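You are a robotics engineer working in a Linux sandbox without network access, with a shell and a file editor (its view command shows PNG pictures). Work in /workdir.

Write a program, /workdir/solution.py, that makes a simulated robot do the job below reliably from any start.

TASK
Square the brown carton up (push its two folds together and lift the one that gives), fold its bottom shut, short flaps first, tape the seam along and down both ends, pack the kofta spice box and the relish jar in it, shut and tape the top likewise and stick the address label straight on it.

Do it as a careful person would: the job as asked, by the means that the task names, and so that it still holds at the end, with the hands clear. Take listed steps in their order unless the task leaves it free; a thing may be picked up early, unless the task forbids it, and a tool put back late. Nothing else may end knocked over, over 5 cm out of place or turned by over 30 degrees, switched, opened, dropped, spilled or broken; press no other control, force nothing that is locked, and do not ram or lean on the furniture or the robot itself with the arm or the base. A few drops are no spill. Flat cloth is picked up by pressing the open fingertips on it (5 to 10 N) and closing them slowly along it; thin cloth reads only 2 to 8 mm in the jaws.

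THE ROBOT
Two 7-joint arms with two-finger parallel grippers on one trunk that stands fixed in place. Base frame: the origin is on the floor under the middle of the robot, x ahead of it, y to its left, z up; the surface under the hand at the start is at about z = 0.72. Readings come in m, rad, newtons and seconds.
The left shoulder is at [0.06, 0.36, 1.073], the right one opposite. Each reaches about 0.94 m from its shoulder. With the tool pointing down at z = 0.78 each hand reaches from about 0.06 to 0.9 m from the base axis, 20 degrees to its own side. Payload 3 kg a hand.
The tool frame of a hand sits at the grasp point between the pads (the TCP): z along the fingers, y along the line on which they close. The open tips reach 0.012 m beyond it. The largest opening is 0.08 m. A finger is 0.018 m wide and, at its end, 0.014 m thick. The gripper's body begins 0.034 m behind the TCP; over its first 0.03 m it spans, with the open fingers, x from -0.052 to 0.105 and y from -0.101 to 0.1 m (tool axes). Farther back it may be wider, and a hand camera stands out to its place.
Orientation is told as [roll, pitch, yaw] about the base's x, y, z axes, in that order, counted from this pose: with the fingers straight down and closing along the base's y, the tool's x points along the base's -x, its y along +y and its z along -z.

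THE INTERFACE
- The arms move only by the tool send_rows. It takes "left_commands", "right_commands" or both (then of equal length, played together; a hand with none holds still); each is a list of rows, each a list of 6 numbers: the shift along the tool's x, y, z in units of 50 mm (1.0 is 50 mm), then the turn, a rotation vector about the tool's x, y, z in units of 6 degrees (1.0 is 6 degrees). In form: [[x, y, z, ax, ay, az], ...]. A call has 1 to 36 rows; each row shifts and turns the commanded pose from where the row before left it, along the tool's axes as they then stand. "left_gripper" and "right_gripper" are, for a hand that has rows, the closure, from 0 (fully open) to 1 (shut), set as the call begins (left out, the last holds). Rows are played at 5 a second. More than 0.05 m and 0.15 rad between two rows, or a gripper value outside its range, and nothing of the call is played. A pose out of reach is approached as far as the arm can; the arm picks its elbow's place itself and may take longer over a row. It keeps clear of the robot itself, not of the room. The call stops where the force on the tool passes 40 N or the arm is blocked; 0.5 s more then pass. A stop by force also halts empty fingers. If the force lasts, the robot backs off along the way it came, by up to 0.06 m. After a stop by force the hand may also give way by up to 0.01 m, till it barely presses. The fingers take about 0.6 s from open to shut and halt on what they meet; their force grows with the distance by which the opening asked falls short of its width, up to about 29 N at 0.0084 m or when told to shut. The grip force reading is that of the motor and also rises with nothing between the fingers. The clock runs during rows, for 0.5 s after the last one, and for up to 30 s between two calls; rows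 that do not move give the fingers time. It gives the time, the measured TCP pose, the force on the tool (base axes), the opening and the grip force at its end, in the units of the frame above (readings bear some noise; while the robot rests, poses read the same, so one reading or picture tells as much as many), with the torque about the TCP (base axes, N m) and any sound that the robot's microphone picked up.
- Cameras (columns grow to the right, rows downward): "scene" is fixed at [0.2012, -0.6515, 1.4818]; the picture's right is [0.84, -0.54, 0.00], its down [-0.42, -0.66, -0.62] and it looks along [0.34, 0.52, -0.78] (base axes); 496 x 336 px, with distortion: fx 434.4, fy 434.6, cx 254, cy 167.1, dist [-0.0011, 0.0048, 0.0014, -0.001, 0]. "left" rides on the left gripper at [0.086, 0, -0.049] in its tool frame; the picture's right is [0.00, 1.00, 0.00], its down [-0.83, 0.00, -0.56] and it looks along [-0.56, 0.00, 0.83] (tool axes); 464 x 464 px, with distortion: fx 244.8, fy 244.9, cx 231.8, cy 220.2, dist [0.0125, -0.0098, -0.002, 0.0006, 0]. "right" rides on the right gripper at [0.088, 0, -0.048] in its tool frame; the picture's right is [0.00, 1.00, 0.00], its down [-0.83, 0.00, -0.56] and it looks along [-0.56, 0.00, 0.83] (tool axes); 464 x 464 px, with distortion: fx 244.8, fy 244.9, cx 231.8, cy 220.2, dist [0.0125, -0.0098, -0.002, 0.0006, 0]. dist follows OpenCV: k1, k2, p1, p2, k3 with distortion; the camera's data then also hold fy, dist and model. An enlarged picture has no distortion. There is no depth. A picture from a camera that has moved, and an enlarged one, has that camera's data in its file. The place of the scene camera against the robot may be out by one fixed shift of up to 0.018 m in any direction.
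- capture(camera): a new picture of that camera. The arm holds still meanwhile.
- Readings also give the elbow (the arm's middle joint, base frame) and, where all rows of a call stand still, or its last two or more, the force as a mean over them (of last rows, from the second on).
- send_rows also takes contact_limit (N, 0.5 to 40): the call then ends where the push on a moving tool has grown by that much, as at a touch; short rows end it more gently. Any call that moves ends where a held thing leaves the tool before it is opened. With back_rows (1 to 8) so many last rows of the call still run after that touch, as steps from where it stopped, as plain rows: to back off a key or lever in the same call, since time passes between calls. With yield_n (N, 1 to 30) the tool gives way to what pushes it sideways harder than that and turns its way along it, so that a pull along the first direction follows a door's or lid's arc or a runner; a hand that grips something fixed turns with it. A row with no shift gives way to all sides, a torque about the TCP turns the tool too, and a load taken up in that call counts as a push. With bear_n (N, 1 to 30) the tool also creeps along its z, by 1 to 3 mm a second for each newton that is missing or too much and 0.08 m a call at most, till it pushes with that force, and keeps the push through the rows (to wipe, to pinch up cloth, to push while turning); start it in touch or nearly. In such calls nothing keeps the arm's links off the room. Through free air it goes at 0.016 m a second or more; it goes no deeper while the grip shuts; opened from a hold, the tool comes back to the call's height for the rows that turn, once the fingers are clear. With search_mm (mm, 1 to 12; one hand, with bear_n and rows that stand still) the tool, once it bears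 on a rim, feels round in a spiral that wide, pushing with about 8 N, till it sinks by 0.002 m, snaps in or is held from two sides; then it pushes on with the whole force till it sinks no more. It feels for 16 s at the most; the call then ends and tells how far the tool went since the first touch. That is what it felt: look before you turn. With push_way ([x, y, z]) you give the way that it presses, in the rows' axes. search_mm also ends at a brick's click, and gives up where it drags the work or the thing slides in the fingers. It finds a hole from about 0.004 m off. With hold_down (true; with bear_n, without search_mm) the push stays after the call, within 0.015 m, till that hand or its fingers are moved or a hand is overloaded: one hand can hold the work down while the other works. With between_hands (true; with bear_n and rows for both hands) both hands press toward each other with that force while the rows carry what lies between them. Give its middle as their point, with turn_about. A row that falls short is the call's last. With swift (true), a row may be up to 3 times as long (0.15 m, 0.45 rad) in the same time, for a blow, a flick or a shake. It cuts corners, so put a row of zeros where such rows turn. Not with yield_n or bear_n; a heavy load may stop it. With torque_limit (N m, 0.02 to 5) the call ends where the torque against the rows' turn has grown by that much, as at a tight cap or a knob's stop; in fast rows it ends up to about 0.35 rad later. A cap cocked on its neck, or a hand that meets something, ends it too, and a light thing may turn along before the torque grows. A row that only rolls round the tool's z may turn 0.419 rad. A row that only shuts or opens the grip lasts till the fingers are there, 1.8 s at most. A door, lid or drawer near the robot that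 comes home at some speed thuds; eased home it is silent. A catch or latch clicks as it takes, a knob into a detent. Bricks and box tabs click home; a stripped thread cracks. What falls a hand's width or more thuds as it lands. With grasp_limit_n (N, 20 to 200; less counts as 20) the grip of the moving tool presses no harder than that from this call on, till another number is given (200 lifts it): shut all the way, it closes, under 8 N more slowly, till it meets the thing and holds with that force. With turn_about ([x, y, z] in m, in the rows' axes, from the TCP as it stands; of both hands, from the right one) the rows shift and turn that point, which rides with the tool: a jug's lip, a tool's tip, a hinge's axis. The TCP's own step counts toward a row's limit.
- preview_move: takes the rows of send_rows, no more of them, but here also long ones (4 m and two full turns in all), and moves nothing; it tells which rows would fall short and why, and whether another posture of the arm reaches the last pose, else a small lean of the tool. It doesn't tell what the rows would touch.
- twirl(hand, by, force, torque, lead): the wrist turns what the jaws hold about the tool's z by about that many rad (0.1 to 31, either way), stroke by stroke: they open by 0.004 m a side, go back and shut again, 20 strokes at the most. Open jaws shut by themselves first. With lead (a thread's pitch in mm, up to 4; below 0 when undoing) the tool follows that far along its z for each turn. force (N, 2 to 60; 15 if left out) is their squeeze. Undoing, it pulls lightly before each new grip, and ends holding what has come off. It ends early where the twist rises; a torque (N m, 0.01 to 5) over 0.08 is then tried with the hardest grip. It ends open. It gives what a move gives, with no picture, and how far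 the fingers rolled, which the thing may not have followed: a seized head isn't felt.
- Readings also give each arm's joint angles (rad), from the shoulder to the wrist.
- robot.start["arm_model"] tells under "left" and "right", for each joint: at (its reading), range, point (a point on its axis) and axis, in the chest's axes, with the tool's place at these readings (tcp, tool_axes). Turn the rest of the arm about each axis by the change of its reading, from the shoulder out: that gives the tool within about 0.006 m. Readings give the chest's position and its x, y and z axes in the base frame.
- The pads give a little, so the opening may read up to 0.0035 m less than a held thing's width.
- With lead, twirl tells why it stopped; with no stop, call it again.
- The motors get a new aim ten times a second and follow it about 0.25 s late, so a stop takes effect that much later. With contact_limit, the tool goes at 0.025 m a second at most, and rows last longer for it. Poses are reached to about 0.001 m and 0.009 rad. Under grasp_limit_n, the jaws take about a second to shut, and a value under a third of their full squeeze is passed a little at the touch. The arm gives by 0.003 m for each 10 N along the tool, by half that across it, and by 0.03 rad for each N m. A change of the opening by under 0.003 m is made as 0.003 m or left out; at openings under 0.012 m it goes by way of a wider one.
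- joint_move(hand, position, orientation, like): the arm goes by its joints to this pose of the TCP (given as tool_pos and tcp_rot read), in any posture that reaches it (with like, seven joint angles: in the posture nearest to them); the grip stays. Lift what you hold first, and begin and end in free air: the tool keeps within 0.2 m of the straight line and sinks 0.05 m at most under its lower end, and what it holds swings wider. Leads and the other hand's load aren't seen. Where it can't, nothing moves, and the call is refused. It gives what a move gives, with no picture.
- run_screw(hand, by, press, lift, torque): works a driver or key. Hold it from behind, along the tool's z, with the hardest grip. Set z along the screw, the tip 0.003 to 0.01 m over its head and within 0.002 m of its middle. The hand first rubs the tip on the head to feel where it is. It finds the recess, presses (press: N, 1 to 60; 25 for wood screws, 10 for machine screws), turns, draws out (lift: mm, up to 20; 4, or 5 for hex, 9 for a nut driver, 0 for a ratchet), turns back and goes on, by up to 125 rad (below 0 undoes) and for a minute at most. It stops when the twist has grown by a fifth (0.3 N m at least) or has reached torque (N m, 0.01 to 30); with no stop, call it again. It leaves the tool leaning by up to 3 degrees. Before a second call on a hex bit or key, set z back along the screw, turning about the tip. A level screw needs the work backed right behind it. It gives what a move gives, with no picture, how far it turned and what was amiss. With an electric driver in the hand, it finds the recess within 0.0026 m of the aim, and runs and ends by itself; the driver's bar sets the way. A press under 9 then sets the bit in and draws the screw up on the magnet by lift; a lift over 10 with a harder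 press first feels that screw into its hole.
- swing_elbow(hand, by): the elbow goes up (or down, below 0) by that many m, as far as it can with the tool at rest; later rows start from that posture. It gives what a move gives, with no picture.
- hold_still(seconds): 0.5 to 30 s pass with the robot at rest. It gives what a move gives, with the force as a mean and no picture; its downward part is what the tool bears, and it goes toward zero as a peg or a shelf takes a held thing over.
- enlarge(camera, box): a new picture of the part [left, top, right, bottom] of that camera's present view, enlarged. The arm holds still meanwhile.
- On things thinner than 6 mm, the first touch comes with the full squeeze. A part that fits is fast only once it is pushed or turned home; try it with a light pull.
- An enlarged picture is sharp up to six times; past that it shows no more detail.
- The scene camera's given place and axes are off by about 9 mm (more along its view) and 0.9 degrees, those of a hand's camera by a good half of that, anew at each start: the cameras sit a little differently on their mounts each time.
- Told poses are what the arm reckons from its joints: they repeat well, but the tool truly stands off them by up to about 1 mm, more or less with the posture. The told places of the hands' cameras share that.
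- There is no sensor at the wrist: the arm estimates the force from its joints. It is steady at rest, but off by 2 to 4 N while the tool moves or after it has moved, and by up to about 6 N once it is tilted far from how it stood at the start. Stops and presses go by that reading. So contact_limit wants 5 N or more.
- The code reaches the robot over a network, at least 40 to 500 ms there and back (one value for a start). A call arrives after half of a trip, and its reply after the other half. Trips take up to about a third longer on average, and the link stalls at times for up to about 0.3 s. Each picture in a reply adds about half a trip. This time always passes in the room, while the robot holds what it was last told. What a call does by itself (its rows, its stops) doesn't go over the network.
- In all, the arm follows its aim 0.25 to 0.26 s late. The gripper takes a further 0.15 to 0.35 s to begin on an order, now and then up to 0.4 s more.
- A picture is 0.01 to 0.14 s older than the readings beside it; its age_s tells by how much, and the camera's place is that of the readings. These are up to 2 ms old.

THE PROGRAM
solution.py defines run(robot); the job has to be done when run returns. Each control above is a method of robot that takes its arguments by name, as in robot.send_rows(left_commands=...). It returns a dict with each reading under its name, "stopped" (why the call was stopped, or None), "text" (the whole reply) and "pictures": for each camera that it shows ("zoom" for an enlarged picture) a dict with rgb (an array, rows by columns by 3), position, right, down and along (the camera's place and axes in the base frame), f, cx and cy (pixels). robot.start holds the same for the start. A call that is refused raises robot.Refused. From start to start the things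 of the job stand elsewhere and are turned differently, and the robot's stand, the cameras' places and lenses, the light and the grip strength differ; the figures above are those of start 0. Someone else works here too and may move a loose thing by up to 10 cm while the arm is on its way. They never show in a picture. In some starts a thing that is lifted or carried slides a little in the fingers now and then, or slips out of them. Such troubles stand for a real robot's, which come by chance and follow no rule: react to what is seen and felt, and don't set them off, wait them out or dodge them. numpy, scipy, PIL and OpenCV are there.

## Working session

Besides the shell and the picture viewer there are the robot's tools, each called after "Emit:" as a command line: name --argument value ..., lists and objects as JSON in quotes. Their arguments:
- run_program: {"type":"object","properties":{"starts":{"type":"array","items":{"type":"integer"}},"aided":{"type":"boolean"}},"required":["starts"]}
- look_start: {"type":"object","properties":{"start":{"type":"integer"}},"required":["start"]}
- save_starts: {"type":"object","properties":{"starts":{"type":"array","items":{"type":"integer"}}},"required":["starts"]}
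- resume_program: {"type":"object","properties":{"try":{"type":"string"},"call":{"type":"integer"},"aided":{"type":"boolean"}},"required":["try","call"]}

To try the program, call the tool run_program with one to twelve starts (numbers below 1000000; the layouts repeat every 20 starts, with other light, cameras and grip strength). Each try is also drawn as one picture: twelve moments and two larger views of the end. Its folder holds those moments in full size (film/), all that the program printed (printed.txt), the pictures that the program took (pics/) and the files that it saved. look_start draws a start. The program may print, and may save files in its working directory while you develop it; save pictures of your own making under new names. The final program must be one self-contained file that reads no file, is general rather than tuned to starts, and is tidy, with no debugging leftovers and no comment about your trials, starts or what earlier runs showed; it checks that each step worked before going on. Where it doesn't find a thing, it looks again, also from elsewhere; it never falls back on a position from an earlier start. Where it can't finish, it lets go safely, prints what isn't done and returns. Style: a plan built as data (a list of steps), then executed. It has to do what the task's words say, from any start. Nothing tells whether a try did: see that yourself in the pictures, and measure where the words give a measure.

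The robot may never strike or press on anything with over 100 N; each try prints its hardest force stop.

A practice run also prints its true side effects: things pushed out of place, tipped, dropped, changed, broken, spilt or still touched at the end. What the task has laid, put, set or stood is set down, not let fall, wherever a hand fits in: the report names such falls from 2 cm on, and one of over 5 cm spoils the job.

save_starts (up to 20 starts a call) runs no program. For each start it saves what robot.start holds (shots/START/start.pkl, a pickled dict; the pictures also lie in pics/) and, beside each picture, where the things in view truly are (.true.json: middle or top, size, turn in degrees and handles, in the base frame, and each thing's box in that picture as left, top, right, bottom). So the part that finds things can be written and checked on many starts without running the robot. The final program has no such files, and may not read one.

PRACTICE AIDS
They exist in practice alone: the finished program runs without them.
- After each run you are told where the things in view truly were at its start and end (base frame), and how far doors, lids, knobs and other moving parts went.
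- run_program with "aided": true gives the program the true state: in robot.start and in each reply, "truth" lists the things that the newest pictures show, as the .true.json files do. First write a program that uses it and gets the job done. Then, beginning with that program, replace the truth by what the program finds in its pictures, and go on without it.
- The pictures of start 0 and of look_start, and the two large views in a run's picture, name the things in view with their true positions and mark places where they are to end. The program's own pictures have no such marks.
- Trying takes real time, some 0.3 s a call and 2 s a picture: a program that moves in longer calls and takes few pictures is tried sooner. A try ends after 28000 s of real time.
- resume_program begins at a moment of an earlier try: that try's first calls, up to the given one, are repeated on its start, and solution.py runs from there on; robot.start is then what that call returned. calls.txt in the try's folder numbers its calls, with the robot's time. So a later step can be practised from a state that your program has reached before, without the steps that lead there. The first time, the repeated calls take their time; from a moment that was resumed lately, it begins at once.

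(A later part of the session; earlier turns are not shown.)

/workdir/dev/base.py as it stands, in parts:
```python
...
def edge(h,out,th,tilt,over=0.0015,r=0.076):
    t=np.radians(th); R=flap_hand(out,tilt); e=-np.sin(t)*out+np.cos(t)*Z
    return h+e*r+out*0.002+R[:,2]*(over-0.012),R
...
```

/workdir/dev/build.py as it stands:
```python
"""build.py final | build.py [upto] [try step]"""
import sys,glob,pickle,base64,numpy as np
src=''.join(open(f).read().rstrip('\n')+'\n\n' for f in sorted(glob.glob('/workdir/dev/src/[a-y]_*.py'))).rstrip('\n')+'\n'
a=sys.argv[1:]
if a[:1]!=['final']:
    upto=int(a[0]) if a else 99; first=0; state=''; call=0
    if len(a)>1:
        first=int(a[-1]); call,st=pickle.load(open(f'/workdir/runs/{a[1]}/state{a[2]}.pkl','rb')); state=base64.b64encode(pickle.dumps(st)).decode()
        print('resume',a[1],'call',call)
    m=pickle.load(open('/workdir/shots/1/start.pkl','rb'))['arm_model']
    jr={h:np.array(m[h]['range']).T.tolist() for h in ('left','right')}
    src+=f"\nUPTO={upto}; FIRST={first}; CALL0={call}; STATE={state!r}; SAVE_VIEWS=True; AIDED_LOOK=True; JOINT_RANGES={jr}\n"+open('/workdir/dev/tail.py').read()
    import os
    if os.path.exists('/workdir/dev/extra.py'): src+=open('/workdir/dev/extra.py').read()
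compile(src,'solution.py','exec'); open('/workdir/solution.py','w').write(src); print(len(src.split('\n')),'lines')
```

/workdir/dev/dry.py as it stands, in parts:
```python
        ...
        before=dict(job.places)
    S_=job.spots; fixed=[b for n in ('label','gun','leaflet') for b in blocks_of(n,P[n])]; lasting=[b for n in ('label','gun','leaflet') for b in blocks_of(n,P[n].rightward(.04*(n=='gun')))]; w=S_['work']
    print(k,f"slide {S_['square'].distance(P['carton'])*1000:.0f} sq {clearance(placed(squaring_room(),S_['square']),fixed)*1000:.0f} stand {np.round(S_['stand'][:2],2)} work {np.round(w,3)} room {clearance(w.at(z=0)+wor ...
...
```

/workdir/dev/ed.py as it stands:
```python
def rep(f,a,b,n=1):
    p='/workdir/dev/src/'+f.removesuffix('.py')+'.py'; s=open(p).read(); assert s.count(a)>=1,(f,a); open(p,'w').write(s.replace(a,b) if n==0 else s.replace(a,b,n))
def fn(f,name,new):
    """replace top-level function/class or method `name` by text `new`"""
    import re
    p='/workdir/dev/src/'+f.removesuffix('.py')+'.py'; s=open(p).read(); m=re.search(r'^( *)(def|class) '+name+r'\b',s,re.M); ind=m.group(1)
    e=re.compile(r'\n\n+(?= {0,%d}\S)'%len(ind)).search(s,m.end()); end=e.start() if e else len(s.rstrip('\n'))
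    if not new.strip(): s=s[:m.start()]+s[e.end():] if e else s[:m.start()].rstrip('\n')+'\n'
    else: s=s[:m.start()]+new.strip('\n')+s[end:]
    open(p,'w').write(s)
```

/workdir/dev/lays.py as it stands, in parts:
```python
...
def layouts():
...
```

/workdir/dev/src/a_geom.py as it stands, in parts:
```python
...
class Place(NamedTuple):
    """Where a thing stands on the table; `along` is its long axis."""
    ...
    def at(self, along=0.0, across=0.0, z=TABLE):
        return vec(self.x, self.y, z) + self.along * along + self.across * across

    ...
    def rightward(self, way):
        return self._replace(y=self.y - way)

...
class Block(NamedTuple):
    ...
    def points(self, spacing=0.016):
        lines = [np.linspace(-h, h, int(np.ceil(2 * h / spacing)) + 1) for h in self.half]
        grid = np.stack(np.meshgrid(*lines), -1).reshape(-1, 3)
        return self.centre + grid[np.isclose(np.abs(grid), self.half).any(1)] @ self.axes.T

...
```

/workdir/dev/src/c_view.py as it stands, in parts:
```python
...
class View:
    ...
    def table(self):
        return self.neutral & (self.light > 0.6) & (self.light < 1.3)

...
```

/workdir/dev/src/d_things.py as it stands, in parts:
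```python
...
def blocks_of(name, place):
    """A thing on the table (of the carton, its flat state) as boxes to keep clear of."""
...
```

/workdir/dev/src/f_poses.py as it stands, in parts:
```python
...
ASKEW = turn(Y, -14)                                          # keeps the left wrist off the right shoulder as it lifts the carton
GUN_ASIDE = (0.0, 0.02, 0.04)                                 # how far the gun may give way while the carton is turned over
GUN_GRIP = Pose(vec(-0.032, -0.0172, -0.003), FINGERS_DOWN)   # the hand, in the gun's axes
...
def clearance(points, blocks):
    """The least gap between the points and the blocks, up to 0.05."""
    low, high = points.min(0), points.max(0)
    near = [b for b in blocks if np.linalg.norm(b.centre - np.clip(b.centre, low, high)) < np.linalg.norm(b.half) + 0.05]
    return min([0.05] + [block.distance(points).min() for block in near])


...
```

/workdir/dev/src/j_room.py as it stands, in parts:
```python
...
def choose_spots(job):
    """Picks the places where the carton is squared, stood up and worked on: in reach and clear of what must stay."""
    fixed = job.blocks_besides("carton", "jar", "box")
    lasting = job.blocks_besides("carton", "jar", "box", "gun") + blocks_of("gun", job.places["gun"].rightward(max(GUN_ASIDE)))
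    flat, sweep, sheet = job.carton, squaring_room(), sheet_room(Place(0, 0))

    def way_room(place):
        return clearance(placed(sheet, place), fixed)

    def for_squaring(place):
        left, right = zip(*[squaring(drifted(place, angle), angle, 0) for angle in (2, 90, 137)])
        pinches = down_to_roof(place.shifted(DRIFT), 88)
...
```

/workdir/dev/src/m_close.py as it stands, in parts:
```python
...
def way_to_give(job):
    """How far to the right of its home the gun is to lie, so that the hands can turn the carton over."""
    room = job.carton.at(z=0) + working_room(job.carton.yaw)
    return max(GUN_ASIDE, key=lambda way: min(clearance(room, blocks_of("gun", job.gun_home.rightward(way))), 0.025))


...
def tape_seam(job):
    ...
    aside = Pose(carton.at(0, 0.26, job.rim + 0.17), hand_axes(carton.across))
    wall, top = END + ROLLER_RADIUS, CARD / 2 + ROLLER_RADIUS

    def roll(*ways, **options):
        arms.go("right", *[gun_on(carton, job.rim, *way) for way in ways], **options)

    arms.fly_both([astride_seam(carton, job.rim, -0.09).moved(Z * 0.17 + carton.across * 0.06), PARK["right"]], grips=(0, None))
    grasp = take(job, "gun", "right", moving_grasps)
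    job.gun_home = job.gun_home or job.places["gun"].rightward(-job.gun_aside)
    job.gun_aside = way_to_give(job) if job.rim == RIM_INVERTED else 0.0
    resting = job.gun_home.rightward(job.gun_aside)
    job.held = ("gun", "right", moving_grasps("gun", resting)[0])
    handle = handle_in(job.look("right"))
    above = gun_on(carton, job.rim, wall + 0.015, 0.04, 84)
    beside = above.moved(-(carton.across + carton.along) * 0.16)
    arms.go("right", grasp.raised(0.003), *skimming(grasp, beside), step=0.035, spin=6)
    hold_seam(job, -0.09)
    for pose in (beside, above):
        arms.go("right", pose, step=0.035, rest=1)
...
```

```bash
cd /workdir/dev; cat src/h_scene.py src/y_plan.py src/p_pack.py
```

```text
# ---------------------------------------------------------------- what is where

KEEPER = {"carton": "right", "gun": "right", "leaflet": "right", "label": "left", "jar": "left", "box": "left"}
PARK = {"left": Pose(vec(0.40, 0.25, 1.08), hand_axes(heading(135))),
        "right": Pose(vec(0.45, -0.52, 1.08), hand_axes(heading(-135)))}
PARK_JOINTS = {"left": [0.31, -0.61, 0.0, 2.63, 0.0, 1.12, -0.47], "right": [-0.39, -0.39, 0.0, 2.45, 0.0, 1.08, -1.18]}
ASIDE = {"left": Pose(vec(0.3, 0.68, 1.1), hand_axes(-X)),                   # while the other hand works on its side
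         "right": Pose(vec(0.16, -0.76, 1.08), hand_axes(heading(-170)))}


class Job:
    """The arms, and what their cameras have shown so far."""

    def __init__(self, robot):
        self.arms = Arms(robot)
        self.mounts = {hand: np.zeros(6) for hand in HANDS}
        self.greys = dict.fromkeys(HANDS)
        self.table = None
        self.places, self.shapes = {}, {}          # of the things on the table
        self.spots = {}                            # where the carton is to be squared, stood up and worked on
        self.needed = None                         # points of the room that this takes
        self.rim = None                            # height of the carton's upper hinges, once it stands
        self.shear, self.flaps = 2.0, OPEN         # the angle between its walls, and those of its upper flaps
        self.inside = None                         # how it looked inside when the last thing had been packed
        self.seen_done = set()                     # the things found, the seams taped, the things packed, the label stuck
        self.gun_home = None                       # where the gun belongs, until it has been laid back
        self.gun_aside = 0.0                       # how far to the right of there it was last laid
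        self.barred = []                           # grasps on the way to which the hand has met something
        self.label_in_hand = False
        self.held = None                           # what is held, by which hand, and a pose to set it down in

    @property
    def carton(self):
        return self.places["carton"]

    def flap(self, which):
        return Flap.of(self.carton, self.rim, which, self.flaps[which])

    def note(self, name, place, shape=None):
        self.places[name], self.shapes[name] = place, shape or blocks_of(name, place)

    def blocks_besides(self, *names):
        return [block for name, shape in self.shapes.items() if name not in names for block in shape]

    def table_margin(self, points):
        """How far the points lie inside the table's front and left edges."""
        return (((points - self.table.at()) @ self.table.axes)[..., :2] * (1, -1)).min()

    def park(self):
        """Takes the hands out of the way, true to their aim and with the elbows on top, where they keep clear of each other."""
        with suppress(Trouble):
            self.arms.rise()
            self.arms.fly_both([PARK[hand] for hand in HANDS])
        for hand in HANDS:
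            with suppress(Trouble):
                self.untwist(hand)

    def untwist(self, hand):
        try:
            self.arms.take_posture(hand, PARK[hand], PARK_JOINTS[hand])
        except Trouble:                            # it is easier from where the upper arm stands upright
            upright = SHOULDER[hand] + heading(yaw_of(PARK[hand].p - SHOULDER[hand])) * 0.47
            self.arms.fly(hand, Pose(upright, PARK[hand].R))
            self.arms.lift_elbow(hand, 0.2)
            self.arms.take_posture(hand, PARK[hand], PARK_JOINTS[hand])

    def look(self, hand):
        view = View(self.arms.picture(hand), self.mounts[hand], self.greys[hand])
        self.greys[hand] = view.grey
        self.arms.settle(hand)
        for each in HANDS:
            view.hide(hand_blocks(self.arms.pose(each), self.arms.width(each), whole=each != hand))
        return view

    def look_from(self, hand, pose):
        self.arms.fly(hand, pose, rest=1)
        return self.look(hand)

    def seek(self, name, views=(), near=None, roughly=False):
        """Finds a thing in the views; failing that, from one lookout after another."""
        hand = KEEPER[name]
        side = 1 if hand == "left" else -1
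        lookouts = [viewpoint(vec(x, y * side - 0.1, 1.17), vec(x + 0.12, y * side - 0.1, TABLE), 0)
                    for x, y in ((0.36, 0.2), (0.58, 0.2), (0.55, 0.42), (0.36, 0.42))]
        others = [face for block in self.blocks_besides(name) for face in block.faces()]
        place = find(name, views, near, others, roughly) if views else None
        for lookout in lookouts:
            if place is None:
                self.arms.rise()
                self.arms.fly_both([lookout if each == hand else PARK[each] for each in HANDS], rest=1)
                place = find(name, [self.look(hand)], None, others, roughly)
        require(place, f"the {name} is nowhere to be seen")
        self.note(name, place)
        return place

    def confirm(self, name, hand):
        """Places the thing more exactly from close by. If it has been moved, looks for it and gives up the move."""
        before = self.places[name]
        values, found = fit_outline([self.look(hand)], LOOKS[name].outline, before, (0.01, 0.01, 5), (20, 12, 7, 4, 2.5))
        if found < 0.25 or before.distance(Place(*values)) > 0.012:
            self.arms.rise(hand, rest=1)
            self.seek(name, [self.look(hand)], near=before)
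            raise Trouble(f"the {name} is not where it was")
        self.note(name, Place(*values))

    def watch(self, target, yaws=(135, -105)):
        """A view of the target from either side."""
        self.arms.rise(height=target[2] + 0.12)
        poses = [Pose(target + heading(yaw) * 0.17 + Z * 0.23, hand_axes(heading(yaw))) for yaw in yaws]
        self.arms.fly_both(list(map(within_reach, HANDS, poses)), grips=(int(self.label_in_hand), 0), rest=1)
        return [self.look(hand) for hand in HANDS]

    def measure_lying(self, guess, shear):
        """Places the carton that lies on its side, and finds how far it is opened."""
        views = self.watch(guess.at(z=TABLE + 0.17))
        values, found = max((fit_outline(views, LYING, (*guess, start), (0.03, 0.03, 10, 15), (20, 12, 7, 4, 2.5))
                             for start in (shear, 55, 20)), key=lambda fit: fit[1])
        require(found > 0.3, "the carton doesn't lie as expected")
        place, self.shear = Place(*values[:3]), values[3]
        self.note("carton", place, [Block.standing(place, (-0.115, 0.15), (-0.127, 0.127), (0, 0.16))])

    def measure_standing(self, flaps=None, guess=None, views=None):
        """Places the standing carton, and finds the angles of its walls and upper flaps. Returns the views."""
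        guess, flaps = guess or self.carton, self.flaps if flaps is None else flaps
        views = views or self.watch(guess.at(z=self.rim))
        values, found = fit_standing(views, self.rim, guess, self.shear, flaps)
        if found < 0.5:
            chart = Chart(guess.x + vec(-0.3, 0.3), guess.y + vec(-0.3, 0.3), 0.005)
            rough, _ = chart.best_place(chart.mean(views, lambda v: v.card, self.rim - 0.02) ** 2,
                                        lambda p: [quad(p.at(-END, -SIDE), p.along * 2 * END, p.across * 2 * SIDE)],
                                        guess.yaw + np.arange(-40, 41, 8))
            values, found = max((values, found), fit_standing(views, self.rim, rough, self.shear, flaps), key=lambda fit: fit[1])
        require(found > 0.3, "the carton doesn't stand as expected")
        place, self.shear, self.flaps = Place(*values[:3]), values[3], values[4:]
        self.note("carton", place, [standing_block(place, self.rim, -min(self.flaps))])
        return views

    def find_carton(self):
        if self.rim:
            self.measure_standing(SHUT if self.rim in self.seen_done else None)
        elif self.shear > 6:
            self.measure_lying(self.carton, self.shear)
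        else:
            middle = self.carton.at(0.075)
            middle[0] = min(middle[0], 0.68)
            self.arms.rise()
            self.seek("carton", [self.look_from("right", viewpoint(middle + vec(-0.11, 0, 0.36), middle, 0))], near=self.carton)


def survey(job):
    """Finds all things, and from several views of two of them, how the cameras sit on their mounts."""
    arms = job.arms
    job.shapes.clear()
    arms.fly_both([viewpoint(vec(0.42, y, 1.2), vec(0.56, y, TABLE), 0) for y in (0.12, -0.4)], grips=(0, 0), rest=1)
    views = {hand: [job.look(hand)] for hand in HANDS}
    carton = job.seek("carton", views["left"] + views["right"], roughly=True)
    label = job.seek("label", views["left"], roughly=True)
    for hand, side, target in (("right", 1, carton.at(0.075)), ("left", -1, (carton.at(-0.1) + label.at()) / 2)):
        target[0] = min(target[0], 0.66)
        for yaw, offset in ((0, vec(-0.12, 0.02, 0.33)), (90, vec(-0.03, -0.11, 0.36)), (160, vec(0.06, -0.05, 0.36))):
            views[hand].append(job.look_from(hand, viewpoint(target + offset * (1, side, 1), target, yaw * side)))
        arms.fly(hand, PARK[hand])
        job.mounts[hand] = fit_mount(views[hand], [(LYING, carton), (LABEL, label)])
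    job.table = find_table(views["left"] + views["right"])
    for name in ("carton", "label", "gun", "leaflet", "jar", "box"):
        job.seek(name, views["left"] + views["right"] if name == "leaflet" else views[KEEPER[name]])
    job.seen_done.add("survey")

# ---------------------------------------------------------------- the plan

class Step(NamedTuple):
    name: str
    action: Callable
    done: Callable          # tells from the latest pictures whether the step has worked
    back: int = 0           # how many earlier steps are checked again before another try
    tries: int = 3


def seen(what):
    return lambda job: what in job.seen_done


def at_spot(job, spot, shift, twist):
    return job.carton.distance(job.spots[spot]) < shift and abs(job.carton.yaw - job.spots[spot].yaw) < twist


def folded(flaps, least=-90, most=135):
    return lambda job: all(least < job.flaps[which] < most for which in flaps)


def ready_to_shut(job):
    return folded(LONG, -25)(job) and (folded(SHORT, 45)(job) or job.flaps[list(LONG)].max() > 25)


PLAN = [
    Step("look over the table", survey, seen("survey")),
    Step("make room", clear_room, room_is_clear, tries=6),
    Step("lay the flat carton clear", slide_flat, lambda job: job.shear > 6 or at_spot(job, "square", 0.008, 4), 1, 5),
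    Step("square the carton up", square_up, lambda job: job.shear > 60, 2, 4),
    Step("stand it bottom up", stand_up, lambda job: job.rim, 1),
    Step("true its corners", true_up, lambda job: job.shear > 88.5, tries=6),
    Step("fold the bottom's short flaps", fold_short_flaps_together, folded(SHORT, 50), 1, 4),
    Step("turn it for taping", turn_to_work, lambda job: at_spot(job, "work", 0.015, 6) or folded(LONG, 20)(job)),
    Step("fold the bottom's long flaps", fold_long_flaps, folded(LONG, 25), 1),
    Step("tape the bottom", tape_seam, seen(RIM_INVERTED), tries=7),
    Step("turn it upright", turn_over, lambda job: job.rim == RIM_UPRIGHT),
    Step("spread the top open", splay_long_flaps, folded(LONG, most=-42)),
    Step("pack the spice box", partial(pack, name="box", side=1), seen("box"), tries=5),
    Step("pack the relish jar", partial(pack, name="jar", side=-1), seen("jar"), tries=5),
    Step("fold the top's far short flap", partial(fold_short_flap, hand="right", which=FAR_END), folded([FAR_END], 50)),
    Step("fold the top's near short flap", partial(fold_short_flap, hand="left", which=NEAR_END), folded([NEAR_END], 50)),
    Step("raise the top's long flaps", raise_long_flaps, ready_to_shut, 5),
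    Step("fold the top's long flaps", fold_long_flaps, folded(LONG, 25), 1),
    Step("tape the top", tape_seam, seen(RIM_UPRIGHT), tries=7),
    Step("make room for labelling", push_aside, lambda job: max(labelling_shift(job)) < 0.015),
    Step("peel the label off", peel_label, lambda job: job.label_in_hand, tries=4),
    Step("lay the label on the lid", lay_label, lambda job: not job.label_in_hand, tries=2),
    Step("press the label on", press_label, seen("label"), tries=2),
]


def put_back(job):
    """Sets down what is still held, where it was to go."""
    arms, (name, hand, rest) = job.arms, job.held
    if not still_held(job):
        release(job)
    elif name == "gun" and np.linalg.norm(arms.aim[hand].p - rest.p) > 0.02:
        lay_gun_back(job, spare=0.09)
    else:
        if arms.aim[hand].p[2] > rest.p[2] + 0.05:
            arms.rise(hand, height=0.98)
            arms.fly(hand, rest.at_height(0.98), step=0.035, spin=6)
        set_down(job, rest)


def let_go(job):
    """Empties the hands, at worst right where they are, and takes them up."""
    arms = job.arms
    for _ in range(3):
        with suppress(Trouble):
            if job.held:
                put_back(job)
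    if job.held:
        _, hand, rest = job.held
        with suppress(Trouble):
            arms.go(hand, arms.aim[hand].at_height(rest.p[2]), contact_limit=8)
        release(job)
    for hand in HANDS:
        with suppress(Trouble):
            arms.rise(hand)
    for hand in HANDS:
        with suppress(Trouble):
            if arms.aim[hand].p[2] < 1.0:                 # it couldn't go straight up
                arms.go(hand, arms.aim[hand].moved(heading(yaw_of(PARK[hand].p - arms.aim[hand].p)) * 0.05))
                arms.rise(hand)


def take_stock(job):
    """Lets go, and looks where the carton is now, and whatever else has been in the hands."""
    let_go(job)
    if "survey" in job.seen_done:
        job.park()
        job.find_carton()
        for name in set(job.places) - set(job.shapes) - job.seen_done:
            if job.inside is None or name == "gun" or not now_inside(job, name):
                job.seek(name)


def perform(job, step):
    try:
        if max(map(job.arms.twist, HANDS)) > 25:
            job.park()
        step.action(job)
    except TROUBLES as trouble:
        print(f"Trouble on trying to {step.name}: {trouble}")
        try:
            take_stock(job)
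        except TROUBLES:
            take_stock(job)


def run(robot):
    job, number, tried = Job(robot), 0, Counter()
    try:
        while number < len(PLAN):
            step = PLAN[number]
            if step.done(job):
                number += 1
                continue
            tried[number] += 1
            require(tried[number] <= step.tries, "it doesn't work")
            perform(job, step)
            if not step.done(job):
                number -= step.back
        print("The carton is packed, taped and labelled.")
    except TROUBLES as trouble:
        let_go(job)
        print(f"Stopped, as {trouble}. Not done:", "; ".join(step.name for step in PLAN[number:]))

# ---------------------------------------------------------------- steps: packing and labelling

def now_inside(job, name):
    """Whether something new shows in the carton; it then counts as packed."""
    inside = interior(job.measure_standing(), job.carton)
    if changed_area(job.inside, inside) > 0.0005:
        job.inside = inside
        job.seen_done.add(name)
    return name in job.seen_done


def pack(job, name, side):
    """The right hand stands the thing on the carton's floor, against the long wall on that side."""
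    arms = job.arms
    arrange(job, name)
    arms.fly("left", ASIDE["left"])
    grasp = take(job, name, "right", packing_grasps)
    out = job.carton.across * side
    half = JAR_RADIUS if name == "jar" else BOX_SIZE[0] / 2
    pose = packing_grasp(name, job.carton.shifted(0, side * (WIDTH / 2 - half - 0.002)), out, FLOOR)
    inward = pose.moved(-out * 0.009)
    arms.go("right", grasp.raised(0.008), grasp.raised(0.024), grasp.raised(0.2), step=0.035)
    arms.fly("right", inward.raised(0.195), step=0.035, rest=1)
    arms.go("right", inward.raised(0.075), pose.raised(0.05), step=0.02)
    set_down(job, pose)
    arms.go("right", pose.raised(0.05), inward.raised(0.1), step=0.02)
    require(now_inside(job, name), f"the {name} is not in the carton")


def labelling_shift(job):
    """How far the shut carton is to go right and ahead, so that the left arm has room to peel and lay the label."""
    peeling = hand_points([label_pinch(job.places["label"], back) for back in (0, 0.04)], 0.036)

    def worth(shift):
        place = job.carton.shifted(shift[1], -shift[0])
        shut = Block.standing(place, (-END, END), (-SIDE, SIDE), (0, LID - TABLE))
        wrist_room = np.linalg.norm(label_held(place, -0.085, 0.034, 39).wrist - SHOULDER["right"]) - 0.225
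        room = min(wrist_room, clearance(peeling, [shut]), clearance(shut.points(), job.blocks_besides("carton")))
        return min(room, 0.02) - 0.05 * sum(shift)

    return max(product(np.arange(0, 0.09, 0.01), repeat=2), key=worth)


def push_aside(job):
    """The open left fingers push the shut carton by its left wall, then by its near end."""
    arms, carton = job.arms, job.carton
    for way, out, wall in zip(labelling_shift(job), (carton.across, -carton.along), (SIDE, END)):
        if way > 0:
            touch = Pose(carton.at(z=job.rim - 0.018) + out * (wall + 0.011), hand_axes(out, lean=8))
            ready = touch.moved(out * 0.012)
            arms.rise()
            arms.fly_both([ready.raised(0.12), PARK["right"]], (ready, None), grips=(0.15, None))
            arms.go("left", touch.moved(-out * way), step=0.005, rest=1)
            arms.go("left", ready.moved(-out * way))
            carton = Place(*(carton.at() - out * way)[:2], carton.yaw)
    job.measure_standing(SHUT, carton)


def peel_label(job):
    """The left fingers take the label by its overhanging end and peel it off the feeder."""
    arms, label = job.arms, job.places["label"]
    arms.fly_both([tip_at(label.at(-0.1, 0, 0.98), pitched(label.along, 55)), PARK["right"]], grips=(0.55, 1), rest=1)
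    label = job.seek("label", [job.look("left")], near=label)
    ready, pinch = label_pinch(label, 0.04), label_pinch(label)
    arms.fly("left", ready.raised(0.1), ready, rest=1)
    job.confirm("label", "left")
    arms.go("left", pinch, step=0.015, rest=1)
    arms.go("left", grip=1, rest=4)
    job.label_in_hand = True
    peeling = ((0.005, 0.01), (0.015, 0.03), (0.03, 0.06), (0.05, 0.12))
    arms.go("left", *[pinch.moved(Z * up - label.along * back) for back, up in peeling], step=0.008, rest=1)
    view = job.look("left")
    job.label_in_hand = not view.share(view.white, label_faces(label)) > 0.5
    require(job.label_in_hand, "the label is still on the feeder")


def lay_label(job):
    """The left hand lays the label's free end on the lid, and lets go once the right pins it down."""
    arms, carton = job.arms, job.carton
    holding = partial(label_held, carton)

    def pinning(up):
        return touching(carton.at(0.022, LABEL_ACROSS - 0.004, LID + up), Z, hand_axes(heading(carton.yaw + 112), lean=-38))

    arms.rise("left", height=1.0)
    arms.fly("left", holding(-0.035, 0.17, 30), holding(-0.035, 0.1, 30), step=0.03, rest=2)
    lowering = ((-0.035, 0.06, 30), (-0.045, 0.045, 33), (-0.051, 0.03, 36), (-0.054, 0.018, 39))
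    arms.go("left", *[holding(*way) for way in lowering], step=0.006, spin=3, rest=1)
    with suppress(Trouble):
        beside = pinning(0.014).moved(-carton.across * 0.12)
        arms.fly("right", beside.raised(0.12), beside, pinning(0.014))
        arms.go("right", pinning(-0.002), step=0.0015, contact_limit=8)
    arms.go("left", grip=0.9, rest=3)
    job.label_in_hand = False
    arms.go("left", holding(-0.07, 0.026, 39), holding(-0.085, 0.034, 39), step=0.006)
    arms.go("left", holding(-0.085, 0.1, 45).moved(carton.across * 0.1))
    arms.fly("left", PARK["left"])
    arms.go("right", arms.aim["right"].raised(0.06))


def press_label(job):
    """The right fingertips dab the label on: shut along its middle, then open along its sides."""
    arms, carton = job.arms, job.carton

    def dabbing(along, up):
        return tip_at(carton.at(along, LABEL_ACROSS, LID + up), hand_axes(-carton.along))

    for grip in (1, 0.52):
        arms.fly("right", dabbing(0.037, 0.06), dabbing(0.037, 0.015), grip=grip, rest=2)
        for along in np.arange(0.037, -0.06, -0.016):
            arms.go("right", dabbing(along, 0.008))
            with suppress(Trouble):
                arms.go("right", dabbing(along, -0.002), step=0.0013, rest=1, contact_limit=8)
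            arms.go("right", dabbing(along, 0.008))
        arms.go("right", dabbing(-0.059, 0.06))
    views = job.measure_standing(SHUT)
    on_lid = LABEL._replace(faces=partial(label_faces, z=LID))
    values, found = fit_outline(views, on_lid, job.carton.shifted(-0.014, LABEL_ACROSS), (0.02, 0.02, 10))
    require(found > 0.4 and abs(values[2] - job.carton.yaw) < 6, "the label doesn't lie straight on the lid")
    job.seen_done.add("label")
```

```bash
cd /workdir/dev; sed -n 120,150p src/a_geom.py; python - <<'E'
from lays import *
L=layouts()
for k in range(20):
    P=L[k]
    g=P['gun']
    out=[]
    for way in (0,.04,.08):
        pts=np.concatenate([b.points() for b in blocks_of('gun',g.rightward(way))])
        out.append([round(clearance(pts,blocks_of(n,P[n]))*1000) for n in ('leaflet','jar','box')])
    print(k,np.round(g,3),np.round(P['leaflet'],3),out)
E
```

```text
    def along(self):
        return heading(self.yaw)

    @property
    def across(self):
        return heading(self.yaw + 90)

    @property
    def axes(self):
        return np.column_stack([self.along, self.across, Z])

    def at(self, along=0.0, across=0.0, z=TABLE):
        return vec(self.x, self.y, z) + self.along * along + self.across * across

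    def shifted(self, along, across=0.0, yaw=0.0):
        return Place(*self.at(along, across)[:2], self.yaw + yaw)

    def rightward(self, way):
        return self._replace(y=self.y - way)

    def distance(self, other):
        return np.hypot(self.x - other.x, self.y - other.y)


def hand_axes(camera_way, lean_way=None, lean=0.0):
    """Tool axes: fingers down and the camera towards camera_way, then leaned towards lean_way."""
    upright = np.column_stack([camera_way, np.cross(-Z, camera_way), -Z])
    return turn(np.cross(Z, camera_way if lean_way is None else lean_way), lean) @ upright


def tip_at(point, R):
0 [ 0.571 -0.652 35.   ] [  0.762  -0.23  -10.   ] [[50, 50, 50], [50, 50, 50], [50, 50, 50]]
1 [ 0.514 -0.606 10.   ] [ 0.804 -0.254  0.   ] [[50, 50, 50], [50, 50, 50], [50, 50, 50]]
2 [ 0.529 -0.511 12.   ] [ 1.014 -0.206 -8.   ] [[50, 50, 50], [50, 50, 50], [50, 50, 50]]
3 [ 0.464 -0.556 10.   ] [ 0.75 -0.2   0.  ] [[50, 50, 50], [50, 50, 50], [50, 50, 50]]
4 [ 0.518 -0.606 13.   ] [ 0.81  -0.392 -4.   ] [[50, 50, 50], [50, 50, 50], [50, 50, 50]]
5 [ 0.589 -0.467  4.   ] [ 0.798 -0.074  0.   ] [[50, 50, 50], [50, 50, 50], [50, 50, 50]]
6 [ 0.564 -0.556 10.   ] [ 0.852 -0.2    0.   ] [[50, 50, 50], [50, 50, 50], [50, 50, 50]]
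7 [ 0.476 -0.559 11.   ] [ 0.744 -0.314 14.   ] [[50, 50, 50], [50, 50, 50], [50, 50, 50]]
8 [ 0.494 -0.498  8.   ] [ 0.726 -0.134  2.   ] [[50, 50, 50], [50, 50, 50], [50, 50, 50]]
9 [  0.617  -0.566 -12.   ] [ 0.828 -0.296 -8.   ] [[50, 50, 50], [50, 50, 50], [50, 50, 50]]
10 [ 0.563 -0.655  9.591] [ 0.846 -0.302  0.   ] [[50, 50, 50], [50, 50, 50], [50, 50, 50]]
11 [ 0.452 -0.472 30.948] [ 0.666 -0.23  -4.   ] [[34, 50, 50], [50, 50, 50], [50, 50, 50]]
12 [ 0.655 -0.685 11.138] [ 0.822 -0.302 -6.   ] [[50, 50, 50], [50, 50, 50], [50, 50, 50]]
13 [ 0.542 -0.51  13.   ] [ 0.75  -0.212  2.   ] [[50, 50, 50], [50, 50, 50], [50, 50, 50]]
14 [ 0.566 -0.698 -4.808] [ 0.774 -0.416  0.   ] [[50, 50, 50], [50, 50, 50], [50, 50, 50]]
15 [ 0.656 -0.683 28.   ] [ 0.864 -0.278  2.   ] [[50, 50, 50], [50, 50, 50], [50, 50, 50]]
16 [ 0.703 -0.489 34.   ] [ 0.918 -0.122  0.   ] [[50, 50, 50], [50, 50, 50], [50, 50, 50]]
17 [ 0.491 -0.5   10.   ] [ 0.702 -0.188  2.   ] [[50, 50, 50], [50, 50, 50], [50, 50, 50]]
18 [ 0.592 -0.574 34.373] [ 0.972 -0.182 14.   ] [[50, 50, 50], [50, 50, 50], [50, 50, 50]]
19 [ 0.577 -0.638 -8.433] [ 0.816 -0.32   4.   ] [[50, 50, 50], [50, 50, 50], [50, 50, 50]]
```

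```bash
cd /workdir/dev; cat > /tmp/e.py <<'E'
from ed import *
rep('a_geom','''    def rightward(self, way):
        return self._replace(y=self.y - way)

''','')
rep('h_scene','''    def park(self):''','''    def rightward(self, place, way):
        """The place, shifted to the right along the table's front edge."""
        return Place(*(place.at() - self.table.across * way)[:2], place.yaw)

    def park(self):''')
rep('f_poses','GUN_ASIDE = (0.0, 0.02, 0.04)                                 #','GUN_ASIDE = (0.0, 0.02, 0.04, 0.06, 0.08)                     #')
rep('j_room','job.places["gun"].rightward(max(GUN_ASIDE))','job.rightward(job.places["gun"], max(GUN_ASIDE))')
rep('m_close','job.gun_home.rightward(way)','job.rightward(job.gun_home, way)')
rep('m_close','job.places["gun"].rightward(-job.gun_aside)','job.rightward(job.places["gun"], -job.gun_aside)')
rep('m_close','job.gun_home.rightward(job.gun_aside)','job.rightward(job.gun_home, job.gun_aside)')
s=open('dry.py').read()
s=s.replace("P[n].rightward(.04*(n=='gun'))","job.rightward(P[n],max(GUN_ASIDE)*(n=='gun'))")
open('dry.py','w').write(s)
E
export PYTHONPATH=.:$PYTHONPATH; python /tmp/e.py; python build.py; python - <<'E'
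from lays import *
L=layouts()
print([round(L[k]['table'].yaw,1) for k in range(20)])
E
nproc; (for g in "0 1 2 3 4" "5 6 7 8 9" "10 11 12 13 14" "15 16 17 18 19"; do python dry.py nokin $g > /tmp/d_${g// /_}.txt 2>&1 & done; wait; cat /tmp/d_0_* /tmp/d_5_* /tmp/d_10_* /tmp/d_15_*)
```

```text
2154 lines
[np.float64(0.0), np.float64(0.0), np.float64(0.0), np.float64(0.0), np.float64(0.0), np.float64(0.0), np.float64(0.0), np.float64(0.5), np.float64(0.0), np.float64(0.0), np.float64(0.0), np.float64(0.0), np.float64(0.0), np.float64(0.0), np.float64(0.0), np.float64(0.0), np.float64(0.0), np.float64(0.0), np.float64(0.0), np.float64(0.5)]
2
0 slide 30 sq 15 stand [ 0.52 -0.16] work [ 0.52 -0.19 20.  ] room 31 reach 22 moves 1 pushed 0 t=749s cpu 16 
1 slide 75 sq 16 stand [ 0.52 -0.16] work [ 0.52 -0.19 20.  ] room 22 reach 22 moves 2 pushed 0 t=770s cpu 20 
2 slide 76 sq 18 stand [ 0.5  -0.16] work [ 0.5  -0.16 25.  ] room 22 reach 22 moves 1 pushed 0 t=753s cpu 13 
3 slide 47 sq 12 stand [ 0.5  -0.16] work [ 0.5  -0.16 25.  ] room 24 reach 22 moves 2 pushed 0 t=774s cpu 19 
4 slide 64 sq 16 stand [ 0.5  -0.18] work [ 0.49 -0.19 25.  ] room 25 reach 22 moves 2 pushed 58 t=792s cpu 15 
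5 slide 21 sq 15 stand [ 0.54 -0.12] work [ 0.54 -0.13 20.  ] room 21 reach 21 moves 1 pushed 0 t=753s cpu 18 
6 slide 75 sq 16 stand [ 0.58 -0.1 ] work [ 0.55 -0.16 20.  ] room 46 reach 24 moves 1 pushed 0 t=746s cpu 19 
7 slide 138 sq 16 stand [ 0.46 -0.24] work [ 0.47  -0.235 30.   ] room 25 reach 35 moves 2 pushed 67 t=801s cpu 24 
8 slide 91 sq 10 stand [ 0.48 -0.2 ] work [ 0.48 -0.22 30.  ] room 20 reach 34 moves 0 pushed 50 t=743s cpu 14 
9 slide 34 sq 17 stand [ 0.58 -0.1 ] work [ 0.56  -0.145 15.   ] room 26 reach 19 moves 1 pushed 0 t=739s cpu 10 
10 slide 75 sq 16 stand [ 0.56 -0.14] work [ 0.55 -0.16 20.  ] room 22 reach 24 moves 2 pushed 0 t=767s cpu 18 
11 slide 47 sq 19 stand [ 0.48 -0.18] work [ 0.48  -0.175 25.   ] room 4 reach 7 moves 2 pushed 30 t=795s cpu 22 
12 slide 42 sq 50 stand [ 0.58 -0.1 ] work [ 0.56  -0.145 15.   ] room 29 reach 19 moves 2 pushed 50 t=786s cpu 12 
13 slide 21 sq 15 stand [ 0.5  -0.16] work [ 0.5  -0.16 25.  ] room 27 reach 22 moves 1 pushed 0 t=748s cpu 16 
14 slide 81 sq 30 stand [ 0.52 -0.16] work [ 0.53 -0.16 20.  ] room 28 reach 23 moves 2 pushed 0 t=765s cpu 13 
15 slide 0 sq 16 stand [ 0.58 -0.1 ] work [ 0.56  -0.145 15.   ] room 38 reach 19 moves 2 pushed 0 t=750s cpu 18 
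16 slide 30 sq 16 stand [ 0.6 -0.1] work [ 0.58  -0.145 20.   ] room 21 reach 23 moves 2 pushed 0 t=770s cpu 22 
17 slide 109 sq 15 stand [ 0.48 -0.2 ] work [ 0.49  -0.205 25.   ] room 20 reach 28 moves 2 pushed 40 t=797s cpu 25 
18 slide 182 sq 13 stand [ 0.58 -0.1 ] work [ 0.55 -0.16 20.  ] room 18 reach 24 moves 3 pushed 0 t=791s cpu 17 
19 slide 45 sq 20 stand [ 0.52 -0.16] work [ 0.52 -0.19 20.  ] room 26 reach 22 moves 1 pushed 0 t=741s cpu 6 
```

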